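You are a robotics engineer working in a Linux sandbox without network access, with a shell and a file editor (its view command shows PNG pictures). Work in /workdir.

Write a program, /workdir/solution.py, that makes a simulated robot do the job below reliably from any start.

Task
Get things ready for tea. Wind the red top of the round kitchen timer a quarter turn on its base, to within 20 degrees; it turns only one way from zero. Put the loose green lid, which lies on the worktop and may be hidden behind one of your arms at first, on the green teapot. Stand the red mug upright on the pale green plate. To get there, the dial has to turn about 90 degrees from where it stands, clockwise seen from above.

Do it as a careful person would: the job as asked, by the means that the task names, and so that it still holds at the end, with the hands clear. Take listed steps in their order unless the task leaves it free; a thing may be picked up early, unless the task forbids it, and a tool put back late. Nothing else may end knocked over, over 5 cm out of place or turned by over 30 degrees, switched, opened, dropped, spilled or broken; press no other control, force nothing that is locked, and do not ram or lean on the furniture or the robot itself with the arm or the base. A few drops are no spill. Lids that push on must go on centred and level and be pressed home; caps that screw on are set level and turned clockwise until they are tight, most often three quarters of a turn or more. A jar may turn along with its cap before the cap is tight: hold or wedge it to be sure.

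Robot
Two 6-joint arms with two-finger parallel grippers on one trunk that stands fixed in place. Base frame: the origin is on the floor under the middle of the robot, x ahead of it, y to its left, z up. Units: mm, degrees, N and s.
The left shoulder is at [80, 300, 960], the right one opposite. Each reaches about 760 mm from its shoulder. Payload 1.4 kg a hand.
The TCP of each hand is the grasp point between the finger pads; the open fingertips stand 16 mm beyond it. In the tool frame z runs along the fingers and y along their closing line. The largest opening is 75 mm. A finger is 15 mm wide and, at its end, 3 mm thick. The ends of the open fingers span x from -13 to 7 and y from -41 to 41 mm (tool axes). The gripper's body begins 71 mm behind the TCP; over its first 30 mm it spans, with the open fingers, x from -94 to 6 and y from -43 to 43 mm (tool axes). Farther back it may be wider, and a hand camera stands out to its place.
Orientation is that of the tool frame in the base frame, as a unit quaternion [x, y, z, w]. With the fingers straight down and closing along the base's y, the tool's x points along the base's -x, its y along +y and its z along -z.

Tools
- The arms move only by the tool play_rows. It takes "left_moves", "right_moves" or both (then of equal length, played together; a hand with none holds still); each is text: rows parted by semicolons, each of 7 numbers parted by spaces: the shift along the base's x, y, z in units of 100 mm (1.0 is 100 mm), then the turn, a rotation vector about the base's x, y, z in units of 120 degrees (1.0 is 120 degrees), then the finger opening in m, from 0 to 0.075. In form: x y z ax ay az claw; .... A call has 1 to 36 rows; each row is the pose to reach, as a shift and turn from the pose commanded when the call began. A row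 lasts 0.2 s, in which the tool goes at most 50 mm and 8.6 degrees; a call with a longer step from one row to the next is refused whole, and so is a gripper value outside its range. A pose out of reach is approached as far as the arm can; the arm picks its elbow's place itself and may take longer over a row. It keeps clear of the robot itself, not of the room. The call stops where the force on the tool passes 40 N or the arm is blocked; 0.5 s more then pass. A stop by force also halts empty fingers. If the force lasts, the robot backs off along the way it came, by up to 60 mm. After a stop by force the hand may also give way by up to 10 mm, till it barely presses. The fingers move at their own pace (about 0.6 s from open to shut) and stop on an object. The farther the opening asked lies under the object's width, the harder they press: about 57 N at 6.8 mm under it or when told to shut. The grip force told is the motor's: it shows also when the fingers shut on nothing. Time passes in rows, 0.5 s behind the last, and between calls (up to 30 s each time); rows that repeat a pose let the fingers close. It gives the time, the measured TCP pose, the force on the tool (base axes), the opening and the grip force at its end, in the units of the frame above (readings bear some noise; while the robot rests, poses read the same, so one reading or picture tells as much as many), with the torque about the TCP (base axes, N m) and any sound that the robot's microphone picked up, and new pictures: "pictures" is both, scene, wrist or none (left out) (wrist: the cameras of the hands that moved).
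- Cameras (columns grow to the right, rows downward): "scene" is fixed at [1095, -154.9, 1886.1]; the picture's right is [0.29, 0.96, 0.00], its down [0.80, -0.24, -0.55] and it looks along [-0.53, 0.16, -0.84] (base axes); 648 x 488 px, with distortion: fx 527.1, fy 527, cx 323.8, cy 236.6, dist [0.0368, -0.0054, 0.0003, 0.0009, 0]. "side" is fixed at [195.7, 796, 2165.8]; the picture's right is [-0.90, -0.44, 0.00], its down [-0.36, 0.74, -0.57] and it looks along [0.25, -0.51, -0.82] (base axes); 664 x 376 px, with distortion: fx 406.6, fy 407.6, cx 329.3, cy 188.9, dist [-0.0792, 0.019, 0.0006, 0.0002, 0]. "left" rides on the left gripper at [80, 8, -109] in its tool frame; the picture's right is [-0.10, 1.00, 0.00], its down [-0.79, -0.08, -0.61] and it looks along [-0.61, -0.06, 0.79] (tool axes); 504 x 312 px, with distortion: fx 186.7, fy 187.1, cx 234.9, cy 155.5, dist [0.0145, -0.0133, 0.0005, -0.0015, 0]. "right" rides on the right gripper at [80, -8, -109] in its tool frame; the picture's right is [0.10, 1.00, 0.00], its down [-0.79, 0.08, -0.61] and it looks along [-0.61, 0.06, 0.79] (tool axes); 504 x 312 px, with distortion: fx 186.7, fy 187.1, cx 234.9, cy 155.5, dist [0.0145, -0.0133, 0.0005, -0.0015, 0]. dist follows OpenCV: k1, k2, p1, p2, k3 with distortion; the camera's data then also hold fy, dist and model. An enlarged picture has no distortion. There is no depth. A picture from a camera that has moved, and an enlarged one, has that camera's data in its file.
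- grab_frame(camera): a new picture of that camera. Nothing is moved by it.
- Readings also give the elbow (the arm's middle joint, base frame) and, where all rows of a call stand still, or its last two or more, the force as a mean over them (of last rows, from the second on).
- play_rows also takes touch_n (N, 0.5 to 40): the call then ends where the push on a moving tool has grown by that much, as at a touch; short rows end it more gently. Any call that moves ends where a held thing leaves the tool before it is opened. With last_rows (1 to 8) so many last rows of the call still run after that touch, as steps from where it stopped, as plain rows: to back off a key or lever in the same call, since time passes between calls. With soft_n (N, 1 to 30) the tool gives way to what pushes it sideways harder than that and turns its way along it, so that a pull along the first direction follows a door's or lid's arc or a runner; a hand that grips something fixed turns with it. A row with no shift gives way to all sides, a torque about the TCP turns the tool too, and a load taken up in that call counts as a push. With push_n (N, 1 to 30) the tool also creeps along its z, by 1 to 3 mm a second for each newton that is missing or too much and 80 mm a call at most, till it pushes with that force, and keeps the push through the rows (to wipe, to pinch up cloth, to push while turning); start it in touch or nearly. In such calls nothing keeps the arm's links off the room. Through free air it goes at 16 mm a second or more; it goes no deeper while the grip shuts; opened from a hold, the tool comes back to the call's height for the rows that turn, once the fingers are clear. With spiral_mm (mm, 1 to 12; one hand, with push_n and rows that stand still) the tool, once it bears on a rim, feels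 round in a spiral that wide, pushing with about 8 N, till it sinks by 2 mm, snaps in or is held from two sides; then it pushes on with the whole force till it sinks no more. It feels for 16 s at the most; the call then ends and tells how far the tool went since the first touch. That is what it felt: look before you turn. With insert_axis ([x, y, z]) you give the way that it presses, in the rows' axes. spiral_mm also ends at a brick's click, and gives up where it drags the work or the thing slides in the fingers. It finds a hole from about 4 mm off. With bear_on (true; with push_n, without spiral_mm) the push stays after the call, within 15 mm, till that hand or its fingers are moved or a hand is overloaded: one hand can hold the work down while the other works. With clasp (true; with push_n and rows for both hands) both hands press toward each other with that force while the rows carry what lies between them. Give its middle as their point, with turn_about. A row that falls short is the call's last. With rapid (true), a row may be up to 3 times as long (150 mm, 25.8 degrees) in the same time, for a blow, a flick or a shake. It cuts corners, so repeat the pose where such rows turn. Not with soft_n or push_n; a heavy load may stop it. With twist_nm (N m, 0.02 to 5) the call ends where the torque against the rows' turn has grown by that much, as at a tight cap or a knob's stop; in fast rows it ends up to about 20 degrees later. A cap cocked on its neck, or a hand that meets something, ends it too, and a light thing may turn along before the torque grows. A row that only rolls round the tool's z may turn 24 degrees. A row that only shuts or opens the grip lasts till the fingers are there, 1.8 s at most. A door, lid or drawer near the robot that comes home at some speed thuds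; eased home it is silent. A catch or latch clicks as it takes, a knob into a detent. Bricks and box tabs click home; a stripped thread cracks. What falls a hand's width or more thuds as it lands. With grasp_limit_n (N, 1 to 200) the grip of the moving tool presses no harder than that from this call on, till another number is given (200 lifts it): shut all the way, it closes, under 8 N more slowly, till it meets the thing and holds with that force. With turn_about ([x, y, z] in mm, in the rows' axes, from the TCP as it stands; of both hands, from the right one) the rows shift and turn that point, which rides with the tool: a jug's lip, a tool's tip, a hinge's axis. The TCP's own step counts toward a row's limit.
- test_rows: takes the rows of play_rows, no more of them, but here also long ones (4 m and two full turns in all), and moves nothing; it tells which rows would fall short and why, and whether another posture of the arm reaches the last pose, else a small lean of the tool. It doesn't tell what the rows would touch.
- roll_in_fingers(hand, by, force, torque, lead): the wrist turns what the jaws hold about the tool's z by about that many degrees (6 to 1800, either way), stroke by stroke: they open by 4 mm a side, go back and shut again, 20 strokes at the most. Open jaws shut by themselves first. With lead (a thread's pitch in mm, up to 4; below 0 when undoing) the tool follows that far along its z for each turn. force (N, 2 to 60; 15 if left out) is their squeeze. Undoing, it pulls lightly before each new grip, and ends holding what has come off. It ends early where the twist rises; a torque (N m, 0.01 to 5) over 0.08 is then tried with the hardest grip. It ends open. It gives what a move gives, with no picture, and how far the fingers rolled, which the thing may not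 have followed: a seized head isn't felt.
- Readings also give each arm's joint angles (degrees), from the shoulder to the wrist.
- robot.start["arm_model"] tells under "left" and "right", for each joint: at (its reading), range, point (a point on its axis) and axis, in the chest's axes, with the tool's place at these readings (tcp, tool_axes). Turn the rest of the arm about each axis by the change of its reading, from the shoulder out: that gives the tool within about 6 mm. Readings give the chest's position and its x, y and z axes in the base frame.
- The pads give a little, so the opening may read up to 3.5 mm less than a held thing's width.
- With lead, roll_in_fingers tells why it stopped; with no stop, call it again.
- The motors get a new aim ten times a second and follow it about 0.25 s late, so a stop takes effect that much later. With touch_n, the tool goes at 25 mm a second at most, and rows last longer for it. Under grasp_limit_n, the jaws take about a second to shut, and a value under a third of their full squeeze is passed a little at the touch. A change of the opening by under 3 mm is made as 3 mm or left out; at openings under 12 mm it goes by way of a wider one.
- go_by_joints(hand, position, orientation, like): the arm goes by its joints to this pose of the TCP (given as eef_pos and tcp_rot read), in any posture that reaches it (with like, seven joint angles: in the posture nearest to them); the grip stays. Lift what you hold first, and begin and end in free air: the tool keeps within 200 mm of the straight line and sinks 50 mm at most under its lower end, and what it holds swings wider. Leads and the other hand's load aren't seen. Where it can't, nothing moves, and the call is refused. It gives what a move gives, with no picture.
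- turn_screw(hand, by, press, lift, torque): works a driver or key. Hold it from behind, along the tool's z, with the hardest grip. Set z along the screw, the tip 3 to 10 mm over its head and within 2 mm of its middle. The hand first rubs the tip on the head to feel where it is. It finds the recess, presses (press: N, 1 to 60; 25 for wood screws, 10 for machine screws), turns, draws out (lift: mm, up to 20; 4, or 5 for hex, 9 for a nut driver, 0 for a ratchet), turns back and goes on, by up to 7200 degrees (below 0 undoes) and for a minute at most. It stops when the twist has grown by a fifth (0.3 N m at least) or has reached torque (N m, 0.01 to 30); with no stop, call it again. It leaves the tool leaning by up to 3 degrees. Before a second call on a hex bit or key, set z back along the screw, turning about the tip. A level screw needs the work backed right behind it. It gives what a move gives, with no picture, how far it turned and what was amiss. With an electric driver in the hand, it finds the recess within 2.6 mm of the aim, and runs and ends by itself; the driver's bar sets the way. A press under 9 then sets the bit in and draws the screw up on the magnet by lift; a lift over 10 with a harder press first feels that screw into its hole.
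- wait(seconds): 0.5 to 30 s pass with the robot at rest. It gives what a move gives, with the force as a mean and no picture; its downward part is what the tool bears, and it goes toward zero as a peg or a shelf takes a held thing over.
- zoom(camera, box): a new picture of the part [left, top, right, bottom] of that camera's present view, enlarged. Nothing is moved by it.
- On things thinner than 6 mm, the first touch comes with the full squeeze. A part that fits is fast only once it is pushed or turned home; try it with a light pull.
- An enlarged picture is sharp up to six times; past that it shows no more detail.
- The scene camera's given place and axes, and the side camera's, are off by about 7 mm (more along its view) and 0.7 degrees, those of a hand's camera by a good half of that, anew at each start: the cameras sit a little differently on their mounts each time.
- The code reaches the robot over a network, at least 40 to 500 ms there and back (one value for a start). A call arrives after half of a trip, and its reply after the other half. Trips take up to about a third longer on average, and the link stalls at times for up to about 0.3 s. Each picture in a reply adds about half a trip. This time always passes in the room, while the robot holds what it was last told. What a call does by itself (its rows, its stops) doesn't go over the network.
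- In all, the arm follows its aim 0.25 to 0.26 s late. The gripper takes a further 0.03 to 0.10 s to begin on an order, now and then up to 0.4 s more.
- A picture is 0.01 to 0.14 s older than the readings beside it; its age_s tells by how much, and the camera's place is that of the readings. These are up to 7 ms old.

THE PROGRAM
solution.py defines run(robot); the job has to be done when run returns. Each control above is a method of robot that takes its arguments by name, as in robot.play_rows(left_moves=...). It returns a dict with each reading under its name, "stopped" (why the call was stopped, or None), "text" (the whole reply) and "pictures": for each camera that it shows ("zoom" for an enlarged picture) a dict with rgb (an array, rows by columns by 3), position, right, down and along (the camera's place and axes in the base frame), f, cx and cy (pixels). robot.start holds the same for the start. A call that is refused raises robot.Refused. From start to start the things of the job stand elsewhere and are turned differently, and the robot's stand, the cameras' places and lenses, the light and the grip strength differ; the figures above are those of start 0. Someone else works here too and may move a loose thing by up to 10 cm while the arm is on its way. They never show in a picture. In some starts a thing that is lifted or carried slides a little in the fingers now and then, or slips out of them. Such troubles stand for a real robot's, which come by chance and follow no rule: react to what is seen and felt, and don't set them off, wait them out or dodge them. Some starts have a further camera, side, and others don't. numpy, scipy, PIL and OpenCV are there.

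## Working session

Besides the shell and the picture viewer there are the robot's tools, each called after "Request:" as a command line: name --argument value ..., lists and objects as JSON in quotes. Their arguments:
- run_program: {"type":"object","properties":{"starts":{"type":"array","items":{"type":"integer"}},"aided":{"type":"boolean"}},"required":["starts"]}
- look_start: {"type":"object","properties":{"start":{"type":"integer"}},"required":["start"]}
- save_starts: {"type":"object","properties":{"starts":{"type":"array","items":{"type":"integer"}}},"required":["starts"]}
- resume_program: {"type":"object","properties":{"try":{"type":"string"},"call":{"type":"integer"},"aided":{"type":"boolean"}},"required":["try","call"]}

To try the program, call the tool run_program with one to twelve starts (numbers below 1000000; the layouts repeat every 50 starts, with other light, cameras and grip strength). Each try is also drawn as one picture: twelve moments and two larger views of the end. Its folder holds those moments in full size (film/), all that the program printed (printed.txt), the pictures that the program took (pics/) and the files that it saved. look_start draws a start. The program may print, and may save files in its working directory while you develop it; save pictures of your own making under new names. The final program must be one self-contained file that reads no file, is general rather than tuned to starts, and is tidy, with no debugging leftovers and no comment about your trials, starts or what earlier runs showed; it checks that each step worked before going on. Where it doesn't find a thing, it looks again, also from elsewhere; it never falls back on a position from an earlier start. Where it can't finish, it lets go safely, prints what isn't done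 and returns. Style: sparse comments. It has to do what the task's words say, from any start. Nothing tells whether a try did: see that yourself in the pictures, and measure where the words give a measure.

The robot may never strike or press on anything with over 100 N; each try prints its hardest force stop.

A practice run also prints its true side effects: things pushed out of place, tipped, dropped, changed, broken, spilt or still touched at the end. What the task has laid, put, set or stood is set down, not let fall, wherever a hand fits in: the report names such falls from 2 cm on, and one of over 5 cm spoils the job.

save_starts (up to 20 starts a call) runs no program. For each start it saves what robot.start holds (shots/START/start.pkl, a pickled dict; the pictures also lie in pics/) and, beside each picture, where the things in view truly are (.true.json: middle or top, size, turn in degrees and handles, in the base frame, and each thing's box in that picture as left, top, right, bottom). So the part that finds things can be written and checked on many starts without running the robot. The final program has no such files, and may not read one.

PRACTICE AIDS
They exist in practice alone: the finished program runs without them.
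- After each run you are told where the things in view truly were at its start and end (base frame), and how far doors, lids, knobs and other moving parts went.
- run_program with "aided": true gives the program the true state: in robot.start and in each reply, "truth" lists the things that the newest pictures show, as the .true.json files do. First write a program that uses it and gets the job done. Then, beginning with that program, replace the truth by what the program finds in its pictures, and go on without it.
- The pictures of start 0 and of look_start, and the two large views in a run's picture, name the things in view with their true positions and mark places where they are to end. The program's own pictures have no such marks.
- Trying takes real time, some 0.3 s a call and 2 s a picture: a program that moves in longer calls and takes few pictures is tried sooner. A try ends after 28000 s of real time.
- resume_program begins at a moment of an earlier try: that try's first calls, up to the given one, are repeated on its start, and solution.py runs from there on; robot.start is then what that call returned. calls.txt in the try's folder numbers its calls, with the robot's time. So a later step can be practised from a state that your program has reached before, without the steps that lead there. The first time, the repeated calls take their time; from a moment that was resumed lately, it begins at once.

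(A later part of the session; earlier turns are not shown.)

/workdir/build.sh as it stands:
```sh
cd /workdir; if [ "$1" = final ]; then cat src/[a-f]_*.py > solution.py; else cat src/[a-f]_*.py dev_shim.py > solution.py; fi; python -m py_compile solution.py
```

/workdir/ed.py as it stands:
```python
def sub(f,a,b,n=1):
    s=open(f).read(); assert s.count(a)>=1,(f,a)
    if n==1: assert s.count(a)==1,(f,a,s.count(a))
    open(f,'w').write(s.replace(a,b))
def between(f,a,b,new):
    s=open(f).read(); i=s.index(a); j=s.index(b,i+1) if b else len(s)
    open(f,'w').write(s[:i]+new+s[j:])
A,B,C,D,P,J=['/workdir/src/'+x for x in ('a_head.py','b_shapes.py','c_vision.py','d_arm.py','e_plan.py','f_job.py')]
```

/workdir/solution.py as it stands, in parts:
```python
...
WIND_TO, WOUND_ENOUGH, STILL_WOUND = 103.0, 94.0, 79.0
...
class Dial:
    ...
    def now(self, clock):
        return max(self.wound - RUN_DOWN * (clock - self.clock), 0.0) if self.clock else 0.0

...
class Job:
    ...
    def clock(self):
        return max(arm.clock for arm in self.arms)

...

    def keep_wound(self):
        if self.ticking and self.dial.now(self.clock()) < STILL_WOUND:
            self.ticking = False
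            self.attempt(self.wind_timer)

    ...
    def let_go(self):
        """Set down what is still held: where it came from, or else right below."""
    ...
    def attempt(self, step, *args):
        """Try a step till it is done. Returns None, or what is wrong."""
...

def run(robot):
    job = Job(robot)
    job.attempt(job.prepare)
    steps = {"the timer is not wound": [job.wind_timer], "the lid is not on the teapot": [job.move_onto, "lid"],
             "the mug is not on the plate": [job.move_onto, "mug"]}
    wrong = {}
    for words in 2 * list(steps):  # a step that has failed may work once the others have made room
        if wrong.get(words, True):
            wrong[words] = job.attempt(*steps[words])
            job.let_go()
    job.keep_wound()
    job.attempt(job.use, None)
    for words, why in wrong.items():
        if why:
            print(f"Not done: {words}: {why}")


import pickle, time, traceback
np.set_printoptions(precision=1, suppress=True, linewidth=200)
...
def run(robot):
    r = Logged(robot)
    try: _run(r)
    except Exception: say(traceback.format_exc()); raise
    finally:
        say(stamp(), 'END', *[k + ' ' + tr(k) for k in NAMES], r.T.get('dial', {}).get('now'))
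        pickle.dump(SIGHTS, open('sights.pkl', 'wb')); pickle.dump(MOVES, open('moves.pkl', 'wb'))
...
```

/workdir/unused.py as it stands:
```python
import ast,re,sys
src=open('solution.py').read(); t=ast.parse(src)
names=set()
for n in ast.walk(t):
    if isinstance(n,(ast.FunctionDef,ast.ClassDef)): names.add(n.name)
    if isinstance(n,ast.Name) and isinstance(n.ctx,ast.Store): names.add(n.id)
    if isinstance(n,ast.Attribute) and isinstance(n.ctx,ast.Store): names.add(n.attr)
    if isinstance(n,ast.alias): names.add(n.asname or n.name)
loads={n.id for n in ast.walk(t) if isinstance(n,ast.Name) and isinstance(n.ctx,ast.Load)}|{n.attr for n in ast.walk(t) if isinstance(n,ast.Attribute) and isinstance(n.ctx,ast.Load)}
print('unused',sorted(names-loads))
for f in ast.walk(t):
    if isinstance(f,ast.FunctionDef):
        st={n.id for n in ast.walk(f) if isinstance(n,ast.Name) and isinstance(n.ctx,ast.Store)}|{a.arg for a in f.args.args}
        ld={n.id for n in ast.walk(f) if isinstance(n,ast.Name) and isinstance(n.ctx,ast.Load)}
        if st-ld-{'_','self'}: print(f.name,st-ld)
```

```bash
cd /workdir && cp -r src old/src11 && cat > e3.py <<'EOF'
from ed import *
sub(J,'''    def keep_wound(self):
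        if self.ticking and self.dial.now(self.clock()) < STILL_WOUND:
''','''    def keep_wound(self):
        """The timer runs down while the rest is done: wind it on before it falls short."""
        if self.ticking and self.dial.now(self.clock()) - 0.03 * self.dial.unchecked < STILL_WOUND:
''')
between(J,'def run(robot):',None,'''def run(robot):
    job = Job(robot)
    job.attempt(job.prepare)
    unwound, wrong = "the timer is not wound", {}
    steps = {unwound: [job.wind_timer], "the lid is not on the teapot": [job.move_onto, "lid"],
             "the mug is not on the plate": [job.move_onto, "mug"]}
    for words in 2 * list(steps):  # a step that has failed may work once the others have made room
        if wrong.get(words, True):
            wrong[words] = job.attempt(*steps[words])
            job.let_go()
    job.keep_wound()
    job.attempt(job.use, None)
    if not job.ticking:
        wrong[unwound] = wrong[unwound] or "it has run down and couldn't be wound on"
    for words, why in wrong.items():
        if why:
            print(f"Not done: {words}: {why}")
''')
EOF
python e3.py; sh build.sh final; python unused.py; awk 'length>120' src/*.py; python -m pyflakes solution.py 2>&1 | head; grep -nE '#' solution.py | cut -c1-150; sh build.sh
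```

```text
unused ['_', 'run']
python3.13: No module named pyflakes
19:COARSE, FINE = 44, 140  # points on an outline
503:STIFFNESS = np.radians([80.0, 80.0, 80.0, 10.0, 10.0, 10.0])  # N m per degree
505:# A fading to and fro of the joints that hardly moves the tool and leaves them in the middle of their friction.
742:# Upright cylinders that enclose each thing: offset toward its handle, radius and top.
822:    if name == "timer":  # the fingertips must stay clear of the base
976:        lifts = np.arange(np.clip(q[1] + 35, 1, 35))  # leaning farther back, the wrist would near the shoulder's axis
988:RUN_DOWN = 0.103  # degrees a second
997:        self.zero = np.zeros(360)  # for each bearing, what speaks for the top's zero pointing there
999:        self.stroke = 0.0  # made since the last reading
1000:        self.unchecked = 0  # turned since the mark was last seen, so the base may have gone along
1042:    # Finding and measuring
1122:        faint = seated and shape.colour == "green"  # against the teapot
1192:    # Moving
1254:    # The steps
1417:            except Exception as trouble:  # also a refused call or a failed fit must not leave a thing in the hand
1470:    for words in 2 * list(steps):  # a step that has failed may work once the others have made room
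```

Request:
run_program --starts '[176,177,179,180,183,185,186,187,188,189,200,201]'

```text
start 176: the program ran to its end; ended at 230 s after 111 calls; force stops 0; side effects: none; picture: runs/053_start176/film.png
truly, at the start (base frame, mm): dial middle [607.0, 50.0, 948.0], turned to 0.0 degrees (shut 0.0, open 355.0); teapot lid middle [628.0, -385.0, 920.0], turned -13.0 degrees; teapot middle [596.0, -179.0, 959.0], turned -142.0 degrees; mug middle [558.0, 192.0, 947.0], turned -86.0 degrees; side plate middle [608.0, 430.0, 910.0], turned 137.0 degrees; kitchen timer middle [607.0, 50.0, 917.0], turned 93.0 degrees
truly, at the end (base frame, mm): dial middle [605.0, 49.0, 948.0], turned to 85.2 degrees (shut 0.0, open 355.0); teapot lid middle [595.0, -181.0, 1029.0], turned 18.0 degrees; teapot middle [596.0, -179.0, 959.0], turned -141.0 degrees; mug middle [617.0, 420.0, 954.0], turned -44.0 degrees; side plate middle [608.0, 430.0, 910.0], turned 137.0 degrees; kitchen timer middle [605.0, 49.0, 917.0], turned 93.0 degrees
truly, parts that move: dial turns from 0 (shut) to 355 (open) degrees: 0 at the start, 0 to 100.2 on the way, 85.2 at the end; spray rocker turns from 12 (shut) to 0 (open) degrees: 0 at the start, 0 to 0 on the way, 0 at the end; spray head slides from 0 (shut) to 150 (open) mm: -0 at the start, -0 to -0 on the way, -0 at the end; pause button slides from 3 (shut) to 0 (open) mm: -0 at the start, -0 to -0 on the way, -0 at the end; toaster browning dial turns from 0 (shut) to 250 (open) degrees: 100 at the start, 100 to 100 on the way, 100 at the end
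recover things keep moving

start 177: the program ran to its end; ended at 217 s after 128 calls; force stops 0; side effects: none; picture: runs/053_start177/film.png
truly, at the start (base frame, mm): dial middle [560.0, 136.0, 948.0], turned to 0.0 degrees (shut 0.0, open 355.0); teapot lid middle [714.0, -403.0, 920.0], turned -101.0 degrees; teapot middle [642.0, -161.0, 959.0], turned -107.0 degrees; mug middle [666.0, 135.0, 947.0], turned 98.0 degrees; side plate middle [647.0, 449.0, 910.0], turned -25.0 degrees; kitchen timer middle [560.0, 136.0, 917.0], turned -20.0 degrees
truly, at the end (base frame, mm): dial middle [557.0, 139.0, 948.0], turned to 85.2 degrees (shut 0.0, open 355.0); teapot lid middle [643.0, -163.0, 1029.0], turned -80.0 degrees; teapot middle [642.0, -161.0, 959.0], turned -107.0 degrees; mug middle [644.0, 467.0, 954.0], turned 104.0 degrees; side plate middle [647.0, 449.0, 910.0], turned -25.0 degrees; kitchen timer middle [557.0, 139.0, 917.0], turned -23.0 degrees
truly, parts that move: dial turns from 0 (shut) to 355 (open) degrees: 0 at the start, 0 to 100.5 on the way, 85.2 at the end; spray rocker turns from 12 (shut) to 0 (open) degrees: 0 at the start, 0 to 0 on the way, 0 at the end; spray head slides from 0 (shut) to 150 (open) mm: -0 at the start, -0 to -0 on the way, -0 at the end; pause button slides from 3 (shut) to 0 (open) mm: -0 at the start, -0 to -0 on the way, -0 at the end; toaster browning dial turns from 0 (shut) to 250 (open) degrees: 100 at the start, 100 to 100 on the way, 100 at the end
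recover the left arm stopped: stopped in row 7 (left hand): the held thing lef

start 179: the program ran to its end; ended at 273 s after 152 calls; force stops 0; side effects: none; picture: runs/053_start179/film.png
truly, at the start (base frame, mm): dial middle [654.0, 56.0, 948.0], turned to 0.0 degrees (shut 0.0, open 355.0); teapot lid middle [639.0, -385.0, 920.0], turned 134.0 degrees; teapot middle [574.0, -164.0, 959.0], turned 49.0 degrees; mug middle [567.0, 237.0, 947.0], turned 176.0 degrees; side plate middle [606.0, 434.0, 910.0], turned 51.0 degrees; kitchen timer middle [654.0, 56.0, 917.0], turned 35.0 degrees; sponge middle [825.0, -195.0, 914.0]
truly, at the end (base frame, mm): dial middle [653.0, 57.0, 948.0], turned to 81.6 degrees (shut 0.0, open 355.0); teapot lid middle [578.0, -159.0, 1029.0], turned 155.0 degrees; teapot middle [574.0, -164.0, 959.0], turned 49.0 degrees; mug middle [597.0, 420.0, 954.0], turned -111.0 degrees; side plate middle [606.0, 434.0, 910.0], turned 51.0 degrees
truly, parts that move: dial turns from 0 (shut) to 355 (open) degrees: 0 at the start, 0 to 99.6 on the way, 81.6 at the end; spray rocker turns from 12 (shut) to 0 (open) degrees: 0 at the start, 0 to 0 on the way, 0 at the end; spray head slides from 0 (shut) to 150 (open) mm: -0 at the start, -0 to -0 on the way, -0 at the end; pause button slides from 3 (shut) to 0 (open) mm: -0 at the start, -0 to -0 on the way, -0 at the end; tap spout turns from -29 (shut) to 75 (open) degrees: -29.3 at the start, -29.3 to -29.3 on the way, -29.3 at the end; toaster browning dial turns from 0 (shut) to 250 (open) degrees: 100 at the start, 100 to 100 on the way, 100 at the end
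recover the mug slides in the fingers
recover the mug keeps moving

start 180: the program ran to its end; ended at 261 s after 120 calls; force stops 0; side effects: none; picture: runs/053_start180/film.png
truly, at the start (base frame, mm): dial middle [494.0, 108.0, 948.0], turned to 0.0 degrees (shut 0.0, open 355.0); teapot lid middle [633.0, -368.0, 920.0], turned -57.0 degrees; teapot middle [587.0, -158.0, 959.0], turned 82.0 degrees; mug middle [554.0, 219.0, 947.0], turned -18.0 degrees; side plate middle [589.0, 487.0, 910.0], turned -11.0 degrees; kitchen timer middle [494.0, 108.0, 917.0], turned -101.0 degrees; sponge middle [825.0, -180.0, 914.0]
truly, at the end (base frame, mm): dial middle [492.0, 107.0, 948.0], turned to 82.3 degrees (shut 0.0, open 355.0); teapot lid middle [590.0, -151.0, 1029.0], turned -35.0 degrees; teapot middle [588.0, -158.0, 959.0], turned 82.0 degrees; mug middle [608.0, 493.0, 954.0], turned 11.0 degrees; side plate middle [589.0, 487.0, 910.0], turned -11.0 degrees; kitchen timer middle [492.0, 107.0, 917.0], turned -102.0 degrees
truly, parts that move: dial turns from 0 (shut) to 355 (open) degrees: 0 at the start, 0 to 99.1 on the way, 82.3 at the end; spray rocker turns from 12 (shut) to 0 (open) degrees: 0 at the start, 0 to 0 on the way, 0 at the end; spray head slides from 0 (shut) to 150 (open) mm: -0 at the start, -0 to -0 on the way, -0 at the end; toaster browning dial turns from 0 (shut) to 250 (open) degrees: 100 at the start, 100 to 100 on the way, 100 at the end; top drawer slides from 0 (shut) to 475 (open) mm: 0 at the start, 0 to 0 on the way, 0 at the end; toaster cancel button slides from 0 (shut) to 2 (open) mm: -0 at the start, -0 to -0 on the way, -0 at the end

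start 183: the program ran to its end; ended at 271 s after 144 calls; force stops 0; side effects: none; picture: runs/053_start183/film.png
truly, at the start (base frame, mm): dial middle [538.0, 25.0, 948.0], turned to 0.0 degrees (shut 0.0, open 355.0); teapot lid middle [631.0, -439.0, 920.0], turned -150.0 degrees; teapot middle [559.0, -209.0, 959.0], turned -97.0 degrees; mug middle [656.0, 166.0, 947.0], turned 162.0 degrees; side plate middle [538.0, 400.0, 910.0], turned 4.0 degrees; kitchen timer middle [538.0, 25.0, 917.0], turned 155.0 degrees
truly, at the end (base frame, mm): dial middle [538.0, 27.0, 948.0], turned to 80.1 degrees (shut 0.0, open 355.0); teapot lid middle [561.0, -212.0, 1029.0], turned -173.0 degrees; teapot middle [559.0, -209.0, 959.0], turned -97.0 degrees; mug middle [521.0, 395.0, 954.0], turned -167.0 degrees; side plate middle [538.0, 400.0, 910.0], turned 4.0 degrees; kitchen timer middle [538.0, 27.0, 917.0], turned 154.0 degrees
truly, parts that move: dial turns from 0 (shut) to 355 (open) degrees: 0 at the start, 0 to 99.6 on the way, 80.1 at the end; spray rocker turns from 12 (shut) to 0 (open) degrees: 0 at the start, 0 to 0 on the way, 0 at the end; spray head slides from 0 (shut) to 150 (open) mm: -0 at the start, -0 to -0 on the way, -0 at the end; pause button slides from 3 (shut) to 0 (open) mm: -0 at the start, -0 to -0 on the way, -0 at the end; tap spout turns from -29 (shut) to 75 (open) degrees: -29.3 at the start, -29.3 to -29.3 on the way, -29.3 at the end; tap temperature collar turns from 0 (shut) to 80 (open) degrees: 0 at the start, 0 to 0 on the way, 0 at the end
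recover the lid keeps moving
recover the left hand has come down on something
forget left

start 185: the program ran to its end; ended at 162 s after 105 calls; force stops 0; side effects: none; picture: runs/053_start185/film.png
truly, at the start (base frame, mm): dial middle [521.0, 188.0, 948.0], turned to 0.0 degrees (shut 0.0, open 355.0); teapot lid middle [639.0, -319.0, 920.0], turned 0.0 degrees; teapot middle [613.0, -121.0, 959.0], turned -163.0 degrees; mug middle [679.0, 240.0, 947.0], turned 100.0 degrees; side plate middle [629.0, 468.0, 910.0], turned -5.0 degrees; kitchen timer middle [521.0, 188.0, 917.0], turned -157.0 degrees
truly, at the end (base frame, mm): dial middle [521.0, 189.0, 948.0], turned to 90.9 degrees (shut 0.0, open 355.0); teapot lid middle [608.0, -121.0, 1029.0], turned 20.0 degrees; teapot middle [613.0, -121.0, 959.0], turned -163.0 degrees; mug middle [617.0, 478.0, 954.0], turned 150.0 degrees; side plate middle [629.0, 468.0, 910.0], turned -4.0 degrees; kitchen timer middle [521.0, 189.0, 917.0], turned -158.0 degrees
truly, parts that move: dial turns from 0 (shut) to 355 (open) degrees: 0 at the start, 0 to 101.5 on the way, 90.9 at the end; spray rocker turns from 12 (shut) to 0 (open) degrees: 0 at the start, 0 to 0 on the way, 0 at the end; spray head slides from 0 (shut) to 150 (open) mm: -0 at the start, -0 to -0 on the way, -0 at the end; pause button slides from 3 (shut) to 0 (open) mm: -0 at the start, -0 to -0 on the way, -0 at the end; tap spout turns from -29 (shut) to 75 (open) degrees: -29.3 at the start, -29.3 to -29.3 on the way, -29.3 at the end; strainer knob slides from 0 (shut) to 4 (open) mm: 0 at the start, 0 to 0 on the way, 0 at the end; toaster browning dial turns from 0 (shut) to 250 (open) degrees: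 100 at the start, 100 to 100 on the way, 100 at the end

start 186: the program ran to its end; ended at 242 s after 132 calls; force stops 0; side effects: none; picture: runs/053_start186/film.png
truly, at the start (base frame, mm): dial middle [611.0, 28.0, 948.0], turned to 0.0 degrees (shut 0.0, open 355.0); teapot lid middle [697.0, -378.0, 920.0], turned -47.0 degrees; teapot middle [656.0, -180.0, 959.0], turned 31.0 degrees; mug middle [629.0, 162.0, 947.0], turned 146.0 degrees; side plate middle [615.0, 457.0, 910.0], turned 111.0 degrees; kitchen timer middle [611.0, 28.0, 917.0], turned 18.0 degrees
truly, at the end (base frame, mm): dial middle [612.0, 28.0, 948.0], turned to 83.0 degrees (shut 0.0, open 355.0); teapot lid middle [662.0, -176.0, 1029.0], turned -34.0 degrees; teapot middle [656.0, -180.0, 959.0], turned 31.0 degrees; mug middle [603.0, 458.0, 954.0], turned 172.0 degrees; side plate middle [615.0, 457.0, 910.0], turned 111.0 degrees
truly, parts that move: dial turns from 0 (shut) to 355 (open) degrees: 0 at the start, 0 to 100.2 on the way, 83 at the end; spray rocker turns from 12 (shut) to 0 (open) degrees: 0 at the start, 0 to 0 on the way, 0 at the end; spray head slides from 0 (shut) to 150 (open) mm: -0 at the start, -0 to -0 on the way, -0 at the end; pause button slides from 3 (shut) to 0 (open) mm: -0 at the start, -0 to -0 on the way, -0 at the end; strainer knob slides from 0 (shut) to 4 (open) mm: 0 at the start, 0 to 0 on the way, 0 at the end; tap spout turns from -29 (shut) to 75 (open) degrees: -29.3 at the start, -29.3 to -29.3 on the way, -29.3 at the end; toaster browning dial turns from 0 (shut) to 250 (open) degrees: 100 at the start, 100 to 100 on the way, 100 at the end
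recover the timer is hard to reach
recover the mug is hard to reach
recover the mug keeps moving

start 187: the program ran to its end; ended at 182 s after 110 calls; force stops 0; side effects: none; picture: runs/053_start187/film.png
truly, at the start (base frame, mm): dial middle [591.0, 88.0, 948.0], turned to 0.0 degrees (shut 0.0, open 355.0); teapot lid middle [668.0, -344.0, 920.0], turned 106.0 degrees; teapot middle [581.0, -164.0, 959.0], turned 157.0 degrees; mug middle [566.0, 235.0, 947.0], turned -158.0 degrees; side plate middle [568.0, 484.0, 910.0], turned -56.0 degrees; kitchen timer middle [591.0, 88.0, 917.0], turned 28.0 degrees; sponge middle [825.0, -166.0, 914.0]
truly, at the end (base frame, mm): dial middle [591.0, 89.0, 948.0], turned to 86.7 degrees (shut 0.0, open 355.0); teapot lid middle [580.0, -161.0, 1029.0], turned 126.0 degrees; teapot middle [581.0, -164.0, 959.0], turned 157.0 degrees; mug middle [557.0, 472.0, 954.0], turned -130.0 degrees; side plate middle [568.0, 484.0, 910.0], turned -56.0 degrees; kitchen timer middle [591.0, 89.0, 917.0], turned 25.0 degrees
truly, parts that move: dial turns from 0 (shut) to 355 (open) degrees: 0 at the start, 0 to 98.5 on the way, 86.7 at the end; spray rocker turns from 12 (shut) to 0 (open) degrees: 0 at the start, 0 to 0 on the way, 0 at the end; spray head slides from 0 (shut) to 150 (open) mm: -0 at the start, -0 to -0 on the way, -0 at the end; pause button slides from 3 (shut) to 0 (open) mm: -0 at the start, -0 to -0 on the way, -0 at the end; strainer knob slides from 0 (shut) to 4 (open) mm: 0 at the start, 0 to 0 on the way, 0 at the end; toaster browning dial turns from 0 (shut) to 250 (open) degrees: 100 at the start, 100 to 100 on the way, 100 at the end; top drawer slides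 from 0 (shut) to 475 (open) mm: 0 at the start, 0 to 0 on the way, 0 at the end
recover things keep moving

start 188: the program ran to its end; ended at 224 s after 138 calls; force stops 0; side effects: none; picture: runs/053_start188/film.png
truly, at the start (base frame, mm): dial middle [589.0, 107.0, 948.0], turned to 0.0 degrees (shut 0.0, open 355.0); teapot lid middle [690.0, -444.0, 920.0], turned 120.0 degrees; teapot middle [631.0, -212.0, 959.0], turned 163.0 degrees; mug middle [599.0, 234.0, 947.0], turned -15.0 degrees; side plate middle [614.0, 447.0, 910.0], turned 134.0 degrees; kitchen timer middle [589.0, 107.0, 917.0], turned -73.0 degrees
truly, at the end (base frame, mm): dial middle [589.0, 107.0, 948.0], turned to 84.9 degrees (shut 0.0, open 355.0); teapot lid middle [629.0, -210.0, 1029.0], turned 137.0 degrees; teapot middle [631.0, -212.0, 959.0], turned 163.0 degrees; mug middle [635.0, 460.0, 954.0], turned 26.0 degrees; side plate middle [614.0, 447.0, 910.0], turned 134.0 degrees; kitchen timer middle [589.0, 107.0, 917.0], turned -75.0 degrees
truly, parts that move: dial turns from 0 (shut) to 355 (open) degrees: 0 at the start, 0 to 99.6 on the way, 84.9 at the end; spray rocker turns from 12 (shut) to 0 (open) degrees: 0 at the start, 0 to 0 on the way, 0 at the end; spray head slides from 0 (shut) to 150 (open) mm: -0 at the start, -0 to -0 on the way, -0 at the end; pause button slides from 3 (shut) to 0 (open) mm: -0 at the start, -0 to -0 on the way, -0 at the end; toaster browning dial turns from 0 (shut) to 250 (open) degrees: 100 at the start, 100 to 100 on the way, 100 at the end; top drawer slides from 0 (shut) to 475 (open) mm: 0 at the start, 0 to 0 on the way, 0 at the end; toaster cancel button slides from 0 (shut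) to 2 (open) mm: -0 at the start, -0 to -0 on the way, -0 at the end
recover the lid is hard to reach
recover things keep moving
recover the left arm stopped: stopped in row 5 (left hand): the held thing lef

start 189: the program ran to its end; ended at 209 s after 110 calls; force stops 0; side effects: none; picture: runs/053_start189/film.png
truly, at the start (base frame, mm): dial middle [556.0, 23.0, 948.0], turned to 0.0 degrees (shut 0.0, open 355.0); teapot lid middle [670.0, -390.0, 920.0], turned 45.0 degrees; teapot middle [617.0, -174.0, 959.0], turned 164.0 degrees; mug middle [602.0, 244.0, 947.0], turned 42.0 degrees; side plate middle [560.0, 527.0, 910.0], turned 14.0 degrees; kitchen timer middle [556.0, 23.0, 917.0], turned -121.0 degrees; sponge middle [825.0, -267.0, 914.0]
truly, at the end (base frame, mm): dial middle [556.0, 23.0, 948.0], turned to 86.8 degrees (shut 0.0, open 355.0); teapot lid middle [613.0, -172.0, 1029.0], turned 67.0 degrees; teapot middle [617.0, -174.0, 959.0], turned 164.0 degrees; mug middle [565.0, 543.0, 954.0], turned 73.0 degrees; side plate middle [560.0, 527.0, 910.0], turned 14.0 degrees; kitchen timer middle [556.0, 23.0, 917.0], turned -122.0 degrees
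truly, parts that move: dial turns from 0 (shut) to 355 (open) degrees: 0 at the start, 0 to 101 on the way, 86.8 at the end; spray rocker turns from 12 (shut) to 0 (open) degrees: 0 at the start, 0 to 0 on the way, 0 at the end; spray head slides from 0 (shut) to 150 (open) mm: -0 at the start, -0 to -0 on the way, -0 at the end; toaster browning dial turns from 0 (shut) to 250 (open) degrees: 100 at the start, 100 to 100 on the way, 100 at the end; top drawer slides from 0 (shut) to 475 (open) mm: 0 at the start, 0 to 0 on the way, 0 at the end; toaster cancel button slides from 0 (shut) to 2 (open) mm: -0 at the start, -0 to -0 on the way, -0 at the end

start 200: the program ran to its end; ended at 238 s after 108 calls; force stops 0; side effects: none; picture: runs/053_start200/film.png
truly, at the start (base frame, mm): dial middle [573.0, 76.0, 948.0], turned to 0.0 degrees (shut 0.0, open 355.0); teapot lid middle [663.0, -386.0, 920.0], turned -42.0 degrees; teapot middle [596.0, -163.0, 959.0], turned -17.0 degrees; mug middle [669.0, 229.0, 947.0], turned -91.0 degrees; side plate middle [624.0, 443.0, 910.0], turned -79.0 degrees; kitchen timer middle [573.0, 76.0, 917.0], turned -14.0 degrees; sponge middle [825.0, -207.0, 914.0]
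truly, at the end (base frame, mm): dial middle [573.0, 75.0, 948.0], turned to 84.6 degrees (shut 0.0, open 355.0); teapot lid middle [598.0, -165.0, 1029.0], turned -18.0 degrees; teapot middle [596.0, -163.0, 959.0], turned -17.0 degrees; mug middle [627.0, 427.0, 954.0], turned -82.0 degrees; side plate middle [624.0, 443.0, 910.0], turned -79.0 degrees; kitchen timer middle [573.0, 75.0, 917.0], turned -15.0 degrees
truly, parts that move: dial turns from 0 (shut) to 355 (open) degrees: 0 at the start, 0 to 100.1 on the way, 84.6 at the end; spray rocker turns from 12 (shut) to 0 (open) degrees: 0 at the start, 0 to 0 on the way, 0 at the end; spray head slides from 0 (shut) to 150 (open) mm: -0 at the start, -0 to -0 on the way, -0 at the end; tap spout turns from -29 (shut) to 75 (open) degrees: -29.3 at the start, -29.3 to -29.3 on the way, -29.3 at the end; toaster browning dial turns from 0 (shut) to 250 (open) degrees: 100 at the start, 100 to 100 on the way, 100 at the end; toaster cancel button slides from 0 (shut) to 2 (open) mm: -0 at the start, -0 to -0 on the way, -0 at the end

start 201: the program ran to its end; ended at 208 s after 118 calls; force stops 0; side effects: none; picture: runs/053_start201/film.png
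truly, at the start (base frame, mm): dial middle [530.0, -64.0, 948.0], turned to 0.0 degrees (shut 0.0, open 355.0); teapot lid middle [565.0, -491.0, 920.0], turned 46.0 degrees; teapot middle [492.0, -256.0, 959.0], turned -137.0 degrees; mug middle [502.0, 68.0, 947.0], turned -33.0 degrees; side plate middle [445.0, 397.0, 910.0], turned 79.0 degrees; kitchen timer middle [530.0, -64.0, 917.0], turned 82.0 degrees; sponge middle [725.0, -284.0, 914.0]
truly, at the end (base frame, mm): dial middle [530.0, -64.0, 948.0], turned to 85.5 degrees (shut 0.0, open 355.0); teapot lid middle [492.0, -259.0, 1029.0], turned 73.0 degrees; teapot middle [492.0, -256.0, 959.0], turned -137.0 degrees; mug middle [463.0, 402.0, 954.0], turned 3.0 degrees; side plate middle [445.0, 397.0, 910.0], turned 79.0 degrees; kitchen timer middle [530.0, -64.0, 917.0], turned 81.0 degrees
truly, parts that move: dial turns from 0 (shut) to 355 (open) degrees: 0 at the start, 0 to 99.3 on the way, 85.5 at the end; spray rocker turns from 12 (shut) to 0 (open) degrees: 0 at the start, 0 to 0 on the way, 0 at the end; spray head slides from 0 (shut) to 150 (open) mm: -0 at the start, -0 to -0 on the way, -0 at the end; pause button slides from 3 (shut) to 0 (open) mm: -0 at the start, -0 to -0 on the way, -0 at the end; top drawer slides from 0 (shut) to 475 (open) mm: 0 at the start, 0 to 0 on the way, 0 at the end; toaster browning dial turns from 0 (shut) to 250 (open) degrees: 100 at the start, 100 to 100 on the way, 100 at the end
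```

```bash
cd /workdir && n=$(grep -n 'come down' runs/053_start183/trace.txt | head -1 | cut -d: -f1); sed -n "$((n-22)),$((n+22))p" runs/053_start183/trace.txt | sed 's/| true.*//' | cut -c1-150
```

```text
 89 139.2   see lid wrist off [ 1.7  2.6 -1.6] tilt [3.2 4.7] sup 0.67 score 0.35 
 89 139.2   see lid wrist off [ 0.4 -0.1  1.2] tilt [-2.9  1.8] sup 0.63 score 0.27 
 89 139.2   see lid wrist off [ 8.2 -0.5 -5.4] tilt [ -5.7 -12.4] sup 0.50 score 0.49 
 89 139.2   see lid wrist off [ 7.4  5.9 -4. ] tilt [ 11.4 -11.6] sup 0.62 score 0.40 
 89 139.2   see lid wrist off [ 1.4 -1.3 -1.4] tilt [1.5 1.4] sup 0.32 score 0.20 
 89 139.2   see lid wrist off [-4.7 -0.5 -4.2] tilt [-1.3  7.1] sup 0.43 score 0.36 
 89 139.2   see lid wrist off [ 4.1 -5.  -4.5] tilt [-15.1   0.3] sup 0.65 score 0.38 
 89 139.2 SITS lid True 
 89 139.2 plan_take ['left', 57.0, -16.8, -1.0, 44.0]
 90 145.3   grip 44.0 -> 44.9 0.0
 91 149.1   play r 13 by [-259.8  -86.5   32.9] err [-0.5 -0.4  1.8] q [ -0. -40. 113.  52.  90.  -0.] F [-0.8  0.4 -0.8]  
 93 153.2   play l 12 by [ 275.7 -145.8  -90.7] err [-1.1  4.5  1.2] q [15. 29. 66. 41. 90.  0.] F [-6.5  2.5 -3. ]  
 95 153.2   see mug wrist off [-1.6 -0.8 -0.5] tilt [-0.2 -0.2] sup 0.96 score 0.96 
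 95 153.2   learn l [-0.1  0.  -0.4 -4.4 -0.6 -0.7  7.2 11.7  1.9] 
 96 155.9   play l 4 by [ 57.3 -19.5  -8.2] err [-0.7  0.7 -1. ] q [15. 41. 51. 40. 90.  0.] F [-10.5   3.6  -3.8]  
 97 155.9   see mug wrist off [ 0.7 -1.6  1. ] tilt [-0.1 -0. ] sup 0.95 score 0.94 
 97 155.9   learn l [-0.1  0.1 -0.5 -4.5 -0.7 -0.8  6.5 13.2  1.2] 
 98 160.1   play l 4 by [ 39.7 -15.1  -3.5] err [ 0.7  1.7 -1.9] q [16. 54. 31. 43. 90.  0.] F [ 9.9 -2.5  2.1]  
 99 160.1   see mug wrist off [ 6.3 -2.6  4.3] tilt [-0.  -0.2] sup 0.91 score 0.89 
101 161.8   see mug wrist off [-0.6  0.1 -1.1] tilt [ 0.  -0.1] sup 0.88 score 0.89 
101 161.8   learn l [-0.1  0.5 -1.1 -4.2 -0.7 -0.9  2.4 15.6 -0.7] 
103 174.8   play l 2 by [ 5.9 -4.5  8.4] err [ 1.6  0.3 12.6] q [16. 61. 15. 50. 90.  0.] F [-3.9  0.6  1.7] W 
103 174.8 RECOVER Trouble the left hand has come down on something
106 192.3   play l 17 by [-378.   178.5   90.3] err [1.4 0.7 2.4] q [ -0. -40. 114.  51.  89.  -0.] F [-0.2 -2.4 -2. ]  
107 192.3 plan_take ['left', 57.0, -21.8, -1.0, 44.0]
108 197.6   play l 13 by [ 277.4 -147.4  -93.2] err [-1.2  2.8  0.1] q [15. 29. 65. 42. 88. -1.] F [-10.3   1.3  -4.2]  
110 197.6   see mug wrist off [-5.3  3.8 -3.5] tilt [-0.  -0.3] sup 0.94 score 0.97 
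110 197.6   learn l [-0.1  0.8 -1.6 -4.2 -0.8 -1.   8.4 12.5  2.3] 
111 203.1   play l 6 by [ 90.9 -30.8 -15.1] err [-1.4 -0.7  1.1] q [15. 54. 31. 44. 85. -3.] F [-7.5  1.2 -1.7]  
112 203.1   see mug wrist off [ 5.1 -0.3  2.7] tilt [ 0.  -0.1] sup 0.93 score 0.89 
112 203.1   learn l [-0.1  1.  -1.9 -4.  -0.8 -0.9  4.4 12.9  0.7] 
113 209.6   play l 2 by [6.2 0.4 1.5] err [ 0.2 -0.9  4.9] q [15. 58. 23. 47. 85. -3.] F [ 4.2 -1.6  1. ] W 
114 213.0   play l 2 by [-0.2  0.9 -4.9] err [-1.2  0.  -9.3] q [15. 61. 18. 51. 85. -3.] F [ 2.1  0.5 -0.3] W 
115 218.3   play l 2 by [ 1.2 -0.   9.3] err [ 0.2 -0.5 -0.9] q [14. 58. 23. 47. 85. -3.] F [-5.6  1.5 -2.8] W 
116 218.3   see mug wrist off [10.6 -4.2  5.6] tilt [-0.1 -0.1] sup 0.96 score 0.88 
118 220.1   see mug wrist off [-0.2  0.3 -0.3] tilt [-0.2 -0.1] sup 0.95 score 0.90 
118 220.1   learn l [-0.1  1.  -1.9 -4.  -0.8 -0.9  4.4 12.9  0.7] MOVED [10.3 -3.8  0. ]
119 220.1   see mug far off [0.9 0.7 2.2] tilt [ 0. -0.] sup 0.67 score 0.83 
119 220.1 confirm scene mug [675.9 171.8 900. ] (array([nan, nan, nan]), np.float64(162.0), np.float64(0.27)) 
119 220.1 FORGET left [-0.1  1.  -1.9 -4.  -0.8 -0.9  4.4 12.9  0.7]
119 220.1   learn l [-0.1  1.1 -2.1 -3.8 -0.8 -0.9 -5.6 16.6 -3.4] 
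120 227.1   play l 6 by [ 10.   -3.6 -36.9] err [-0.1  0.4 -2.6] q [15. 56. 35. 37. 85. -3.] F [-1.3  0.8 -0.2] W 
121 230.4   play l 2 by [ 0.1 -0.4  2.6] err [0.5 0.4 0.1] q [14. 57. 35. 37. 84. -3.] F [ 2.  -1.4  1.3] W 
122 230.4   see mug wrist off [-9.3  2.8 -5.7] tilt [-0.1 -0.7] sup 0.99 score 0.95 
123 230.4   see mug wrist off [-9.2  2.8 -5.8] tilt [-0.1 -0.7] sup 0.98 score 0.95 
```

```bash
cd /workdir && cp -r src old/src12 && sh build.sh final && grep -nE 'open\(|pickle|truth|print\(|import ' solution.py; wc -l solution.py; md5sum solution.py
```

```text
7:import itertools
8:from collections import namedtuple
10:import cv2
11:import numpy as np
12:from numpy.lib.stride_tricks import sliding_window_view
13:from scipy.ndimage import gaussian_filter1d, maximum_filter1d
14:from scipy.spatial.transform import Rotation
1480:            print(f"Not done: {words}: {why}")
1480 solution.py
19beb2fd1ffc68ebb57453e34e037043  solution.py
```

Request:
run_program --starts '[40,41,42,43,44,45,46,47,48,49]'

```text
start 40: the program ran to its end; ended at 316 s after 178 calls; force stops 0; side effects: none; picture: runs/054_start40/film.png
truly, at the start (base frame, mm): dial middle [591.0, 116.0, 948.0], turned to 0.0 degrees (shut 0.0, open 355.0); teapot lid middle [639.0, -321.0, 920.0], turned 2.0 degrees; teapot middle [581.0, -108.0, 959.0], turned -60.0 degrees; mug middle [597.0, 220.0, 947.0], turned 6.0 degrees; side plate middle [619.0, 485.0, 910.0], turned -84.0 degrees; kitchen timer middle [591.0, 116.0, 917.0], turned -21.0 degrees
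truly, at the end (base frame, mm): dial middle [586.0, 125.0, 948.0], turned to 84.4 degrees (shut 0.0, open 355.0); teapot lid middle [583.0, -111.0, 1029.0], turned 23.0 degrees; teapot middle [581.0, -108.0, 959.0], turned -60.0 degrees; mug middle [636.0, 492.0, 954.0], turned 22.0 degrees; side plate middle [619.0, 485.0, 910.0], turned -84.0 degrees; kitchen timer middle [586.0, 125.0, 917.0], turned -27.0 degrees
truly, parts that move: dial turns from 0 (shut) to 355 (open) degrees: 0 at the start, 0 to 96.9 on the way, 84.4 at the end; spray rocker turns from 12 (shut) to 0 (open) degrees: 0 at the start, 0 to 0 on the way, 0 at the end; spray head slides from 0 (shut) to 150 (open) mm: -0 at the start, -0 to -0 on the way, -0 at the end; toaster browning dial turns from 0 (shut) to 250 (open) degrees: 100 at the start, 100 to 100 on the way, 100 at the end; toaster cancel button slides from 0 (shut) to 2 (open) mm: -0 at the start, -0 to -0 on the way, -0 at the end

start 41: the program ran to its end; ended at 251 s after 148 calls; force stops 0; side effects: none; picture: runs/054_start41/film.png
truly, at the start (base frame, mm): dial middle [594.0, 76.0, 948.0], turned to 0.0 degrees (shut 0.0, open 355.0); teapot lid middle [683.0, -388.0, 920.0], turned 47.0 degrees; teapot middle [610.0, -166.0, 959.0], turned -92.0 degrees; mug middle [604.0, 226.0, 947.0], turned 170.0 degrees; side plate middle [667.0, 428.0, 910.0], turned 51.0 degrees; kitchen timer middle [594.0, 76.0, 917.0], turned 157.0 degrees
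truly, at the end (base frame, mm): dial middle [594.0, 76.0, 948.0], turned to 80.3 degrees (shut 0.0, open 355.0); teapot lid middle [611.0, -169.0, 1029.0], turned 56.0 degrees; teapot middle [610.0, -166.0, 959.0], turned -92.0 degrees; mug middle [645.0, 431.0, 954.0], turned 174.0 degrees; side plate middle [667.0, 428.0, 910.0], turned 51.0 degrees; kitchen timer middle [594.0, 76.0, 917.0], turned 156.0 degrees
truly, parts that move: dial turns from 0 (shut) to 355 (open) degrees: 0 at the start, 0 to 99.8 on the way, 80.3 at the end; spray rocker turns from 12 (shut) to 0 (open) degrees: 0 at the start, 0 to 0 on the way, 0 at the end; spray head slides from 0 (shut) to 150 (open) mm: -0 at the start, -0 to -0 on the way, -0 at the end; pause button slides from 3 (shut) to 0 (open) mm: -0 at the start, -0 to -0 on the way, -0 at the end; toaster browning dial turns from 0 (shut) to 250 (open) degrees: 100 at the start, 100 to 100 on the way, 100 at the end

start 42: the program ran to its end; ended at 203 s after 122 calls; force stops 0; side effects: none; picture: runs/054_start42/film.png
truly, at the start (base frame, mm): dial middle [542.0, -41.0, 948.0], turned to 0.0 degrees (shut 0.0, open 355.0); teapot lid middle [720.0, -428.0, 920.0], turned -172.0 degrees; teapot middle [661.0, -222.0, 959.0], turned -86.0 degrees; mug middle [575.0, 108.0, 947.0], turned 27.0 degrees; side plate middle [663.0, 383.0, 910.0], turned 36.0 degrees; kitchen timer middle [542.0, -41.0, 917.0], turned -13.0 degrees
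truly, at the end (base frame, mm): dial middle [541.0, -41.0, 948.0], turned to 85.8 degrees (shut 0.0, open 355.0); teapot lid middle [600.0, -209.0, 1029.0], turned -152.0 degrees; teapot middle [598.0, -206.0, 959.0], turned -84.0 degrees; mug middle [674.0, 396.0, 954.0], turned 45.0 degrees; side plate middle [663.0, 383.0, 910.0], turned 36.0 degrees; kitchen timer middle [541.0, -41.0, 917.0], turned -14.0 degrees
truly, parts that move: dial turns from 0 (shut) to 355 (open) degrees: 0 at the start, 0 to 99.8 on the way, 85.8 at the end; spray rocker turns from 12 (shut) to 0 (open) degrees: 0 at the start, 0 to 0 on the way, 0 at the end; spray head slides from 0 (shut) to 150 (open) mm: -0 at the start, -0 to -0 on the way, -0 at the end; toaster browning dial turns from 0 (shut) to 250 (open) degrees: 100 at the start, 100 to 100 on the way, 100 at the end

start 43: the program ran to its end; ended at 215 s after 116 calls; force stops 0; side effects: none; picture: runs/054_start43/film.png
truly, at the start (base frame, mm): dial middle [682.0, 95.0, 948.0], turned to 0.0 degrees (shut 0.0, open 355.0); teapot lid middle [641.0, -356.0, 920.0], turned 77.0 degrees; teapot middle [561.0, -139.0, 959.0], turned -146.0 degrees; mug middle [638.0, 269.0, 947.0], turned -97.0 degrees; side plate middle [593.0, 533.0, 910.0], turned -115.0 degrees; kitchen timer middle [682.0, 95.0, 917.0], turned -163.0 degrees
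truly, at the end (base frame, mm): dial middle [681.0, 96.0, 948.0], turned to 87.7 degrees (shut 0.0, open 355.0); teapot lid middle [560.0, -140.0, 1029.0], turned 97.0 degrees; teapot middle [561.0, -139.0, 959.0], turned -146.0 degrees; mug middle [596.0, 520.0, 954.0], turned -70.0 degrees; side plate middle [593.0, 533.0, 910.0], turned -115.0 degrees
truly, parts that move: dial turns from 0 (shut) to 355 (open) degrees: 0 at the start, 0 to 101.4 on the way, 87.7 at the end; spray rocker turns from 12 (shut) to 0 (open) degrees: 0 at the start, 0 to 0 on the way, 0 at the end; spray head slides from 0 (shut) to 150 (open) mm: -0 at the start, -0 to -0 on the way, -0 at the end; tap lever turns from 0 (shut) to 24 (open) degrees: 0 at the start, 0 to 0 on the way, 0 at the end; tap temperature collar turns from 0 (shut) to 80 (open) degrees: 0 at the start, 0 to 0 on the way, 0 at the end; toaster browning dial turns from 0 (shut) to 250 (open) degrees: 100 at the start, 100 to 100 on the way, 100 at the end; top drawer slides from 0 (shut) to 475 (open) mm: 0 at the start, 0 to 0 on the way, 0 at the end; toaster cancel button slides from 0 (shut) to 2 (open) mm: -0 at the start, -0 to -0 on the way, -0 at the end

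start 44: the program ran to its end; ended at 204 s after 145 calls; force stops 0; side effects: none; picture: runs/054_start44/film.png
truly, at the start (base frame, mm): dial middle [548.0, 221.0, 948.0], turned to 0.0 degrees (shut 0.0, open 355.0); teapot lid middle [645.0, -340.0, 920.0], turned -90.0 degrees; teapot middle [614.0, -130.0, 959.0], turned 132.0 degrees; mug middle [661.0, 178.0, 947.0], turned -107.0 degrees; side plate middle [587.0, 421.0, 910.0], turned 52.0 degrees; kitchen timer middle [548.0, 221.0, 917.0], turned -98.0 degrees
truly, at the end (base frame, mm): dial middle [548.0, 219.0, 948.0], turned to 85.7 degrees (shut 0.0, open 355.0); teapot lid middle [614.0, -127.0, 1029.0], turned -99.0 degrees; teapot middle [614.0, -130.0, 959.0], turned 132.0 degrees; mug middle [580.0, 404.0, 954.0], turned -95.0 degrees; side plate middle [587.0, 421.0, 910.0], turned 52.0 degrees; kitchen timer middle [548.0, 219.0, 917.0], turned -99.0 degrees
truly, parts that move: dial turns from 0 (shut) to 355 (open) degrees: 0 at the start, 0 to 100.8 on the way, 85.7 at the end; spray rocker turns from 12 (shut) to 0 (open) degrees: 0 at the start, 0 to 0 on the way, 0 at the end; spray head slides from 0 (shut) to 150 (open) mm: -0 at the start, -0 to -0 on the way, -0 at the end; pause button slides from 3 (shut) to 0 (open) mm: -0 at the start, -0 to -0 on the way, -0 at the end; strainer knob slides from 0 (shut) to 4 (open) mm: 0 at the start, 0 to 0 on the way, 0 at the end

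start 45: the program ran to its end; ended at 172 s after 106 calls; force stops 0; side effects: none; picture: runs/054_start45/film.png
truly, at the start (base frame, mm): dial middle [506.0, 125.0, 948.0], turned to 0.0 degrees (shut 0.0, open 355.0); teapot lid middle [658.0, -379.0, 920.0], turned -61.0 degrees; teapot middle [592.0, -144.0, 959.0], turned 134.0 degrees; mug middle [650.0, 143.0, 947.0], turned 114.0 degrees; side plate middle [563.0, 382.0, 910.0], turned 144.0 degrees; kitchen timer middle [506.0, 125.0, 917.0], turned -140.0 degrees; sponge middle [825.0, -211.0, 914.0]
truly, at the end (base frame, mm): dial middle [506.0, 125.0, 948.0], turned to 88.3 degrees (shut 0.0, open 355.0); teapot lid middle [592.0, -141.0, 1029.0], turned -32.0 degrees; teapot middle [592.0, -144.0, 959.0], turned 134.0 degrees; mug middle [544.0, 385.0, 954.0], turned 166.0 degrees; side plate middle [563.0, 382.0, 910.0], turned 144.0 degrees; kitchen timer middle [506.0, 125.0, 917.0], turned -141.0 degrees
truly, parts that move: dial turns from 0 (shut) to 355 (open) degrees: 0 at the start, 0 to 99.8 on the way, 88.3 at the end; spray rocker turns from 12 (shut) to 0 (open) degrees: 0 at the start, 0 to 0 on the way, 0 at the end; spray head slides from 0 (shut) to 150 (open) mm: -0 at the start, -0 to -0 on the way, -0 at the end; pause button slides from 3 (shut) to 0 (open) mm: -0 at the start, -0 to -0 on the way, -0 at the end; tap spout turns from -29 (shut) to 75 (open) degrees: -29.3 at the start, -29.3 to -29.3 on the way, -29.3 at the end

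start 46: the program ran to its end; ended at 209 s after 141 calls; force stops 0; side effects: none; picture: runs/054_start46/film.png
truly, at the start (base frame, mm): dial middle [504.0, -63.0, 948.0], turned to 0.0 degrees (shut 0.0, open 355.0); teapot lid middle [555.0, -465.0, 920.0], turned 157.0 degrees; teapot middle [507.0, -282.0, 959.0], turned -11.0 degrees; mug middle [468.0, 71.0, 947.0], turned 119.0 degrees; side plate middle [510.0, 315.0, 910.0], turned 106.0 degrees; kitchen timer middle [504.0, -63.0, 917.0], turned 143.0 degrees
truly, at the end (base frame, mm): dial middle [506.0, -63.0, 948.0], turned to 85.3 degrees (shut 0.0, open 355.0); teapot lid middle [511.0, -284.0, 1029.0], turned 160.0 degrees; teapot middle [507.0, -282.0, 959.0], turned -11.0 degrees; mug middle [493.0, 322.0, 954.0], turned 153.0 degrees; side plate middle [510.0, 315.0, 910.0], turned 106.0 degrees; kitchen timer middle [506.0, -63.0, 917.0], turned 141.0 degrees
truly, parts that move: dial turns from 0 (shut) to 355 (open) degrees: 0 at the start, 0 to 99.6 on the way, 85.3 at the end; spray rocker turns from 12 (shut) to 0 (open) degrees: 0 at the start, 0 to 0 on the way, 0 at the end; spray head slides from 0 (shut) to 150 (open) mm: -0 at the start, -0 to -0 on the way, -0 at the end; pause button slides from 3 (shut) to 0 (open) mm: -0 at the start, -0 to -0 on the way, -0 at the end; toaster browning dial turns from 0 (shut) to 250 (open) degrees: 100 at the start, 100 to 100 on the way, 100 at the end

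start 47: the program ran to its end; ended at 143 s after 101 calls; force stops 0; side effects: none; picture: runs/054_start47/film.png
truly, at the start (base frame, mm): dial middle [491.0, 83.0, 948.0], turned to 0.0 degrees (shut 0.0, open 355.0); teapot lid middle [558.0, -406.0, 920.0], turned -102.0 degrees; teapot middle [524.0, -157.0, 959.0], turned -120.0 degrees; mug middle [522.0, 203.0, 947.0], turned 33.0 degrees; side plate middle [505.0, 458.0, 910.0], turned 118.0 degrees; kitchen timer middle [491.0, 83.0, 917.0], turned 137.0 degrees; sponge middle [725.0, -190.0, 914.0]
truly, at the end (base frame, mm): dial middle [490.0, 83.0, 948.0], turned to 90.4 degrees (shut 0.0, open 355.0); teapot lid middle [524.0, -158.0, 1029.0], turned -73.0 degrees; teapot middle [524.0, -157.0, 959.0], turned -120.0 degrees; mug middle [521.0, 469.0, 954.0], turned 39.0 degrees; side plate middle [505.0, 458.0, 910.0], turned 118.0 degrees; kitchen timer middle [490.0, 83.0, 917.0], turned 136.0 degrees
truly, parts that move: dial turns from 0 (shut) to 355 (open) degrees: 0 at the start, 0 to 99.1 on the way, 90.4 at the end; spray rocker turns from 12 (shut) to 0 (open) degrees: 0 at the start, 0 to 0 on the way, 0 at the end; spray head slides from 0 (shut) to 150 (open) mm: -0 at the start, -0 to -0 on the way, -0 at the end; toaster browning dial turns from 0 (shut) to 250 (open) degrees: 100 at the start, 100 to 100 on the way, 100 at the end

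start 48: the program ran to its end; ended at 210 s after 127 calls; force stops 0; side effects: none; picture: runs/054_start48/film.png
truly, at the start (base frame, mm): dial middle [582.0, 52.0, 948.0], turned to 0.0 degrees (shut 0.0, open 355.0); teapot lid middle [692.0, -351.0, 920.0], turned -133.0 degrees; teapot middle [654.0, -158.0, 959.0], turned 168.0 degrees; mug middle [574.0, 233.0, 947.0], turned 57.0 degrees; side plate middle [670.0, 460.0, 910.0], turned 16.0 degrees; kitchen timer middle [582.0, 52.0, 917.0], turned -116.0 degrees
truly, at the end (base frame, mm): dial middle [581.0, 56.0, 948.0], turned to 85.1 degrees (shut 0.0, open 355.0); teapot lid middle [651.0, -156.0, 1029.0], turned -130.0 degrees; teapot middle [654.0, -158.0, 959.0], turned 168.0 degrees; mug middle [670.0, 477.0, 954.0], turned 68.0 degrees; side plate middle [670.0, 460.0, 910.0], turned 16.0 degrees; kitchen timer middle [581.0, 56.0, 917.0], turned -117.0 degrees
truly, parts that move: dial turns from 0 (shut) to 355 (open) degrees: 0 at the start, 0 to 100.7 on the way, 85.1 at the end; spray rocker turns from 12 (shut) to 0 (open) degrees: 0 at the start, 0 to 0 on the way, 0 at the end; spray head slides from 0 (shut) to 150 (open) mm: -0 at the start, -0 to -0 on the way, -0 at the end; toaster browning dial turns from 0 (shut) to 250 (open) degrees: 100 at the start, 100 to 100 on the way, 100 at the end

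start 49: the program ran to its end; ended at 229 s after 145 calls; force stops 0; side effects: none; picture: runs/054_start49/film.png
truly, at the start (base frame, mm): dial middle [659.0, 106.0, 948.0], turned to 0.0 degrees (shut 0.0, open 355.0); teapot lid middle [639.0, -347.0, 920.0], turned 12.0 degrees; teapot middle [570.0, -136.0, 959.0], turned -115.0 degrees; mug middle [517.0, 254.0, 947.0], turned -117.0 degrees; side plate middle [562.0, 469.0, 910.0], turned -117.0 degrees; kitchen timer middle [659.0, 106.0, 917.0], turned 0.0 degrees
truly, at the end (base frame, mm): dial middle [657.0, 109.0, 948.0], turned to 84.0 degrees (shut 0.0, open 355.0); teapot lid middle [569.0, -137.0, 1029.0], turned 38.0 degrees; teapot middle [570.0, -136.0, 959.0], turned -115.0 degrees; mug middle [563.0, 455.0, 954.0], turned -86.0 degrees; side plate middle [562.0, 469.0, 910.0], turned -117.0 degrees
truly, parts that move: dial turns from 0 (shut) to 355 (open) degrees: 0 at the start, 0 to 98.6 on the way, 84 at the end; spray rocker turns from 12 (shut) to 0 (open) degrees: 0 at the start, 0 to 0 on the way, 0 at the end; spray head slides from 0 (shut) to 150 (open) mm: -0 at the start, -0 to -0 on the way, -0 at the end; pause button slides from 3 (shut) to 0 (open) mm: -0 at the start, -0 to -0 on the way, -0 at the end; tap spout turns from -29 (shut) to 75 (open) degrees: -29.3 at the start, -29.3 to -29.3 on the way, -29.3 at the end; tap temperature collar turns from 0 (shut) to 80 (open) degrees: 0 at the start, 0 to 0 on the way, 0 at the end; tap lever turns from 0 (shut) to 24 (open) degrees: 0 at the start, 0 to 0 on the way, 0 at the end
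```

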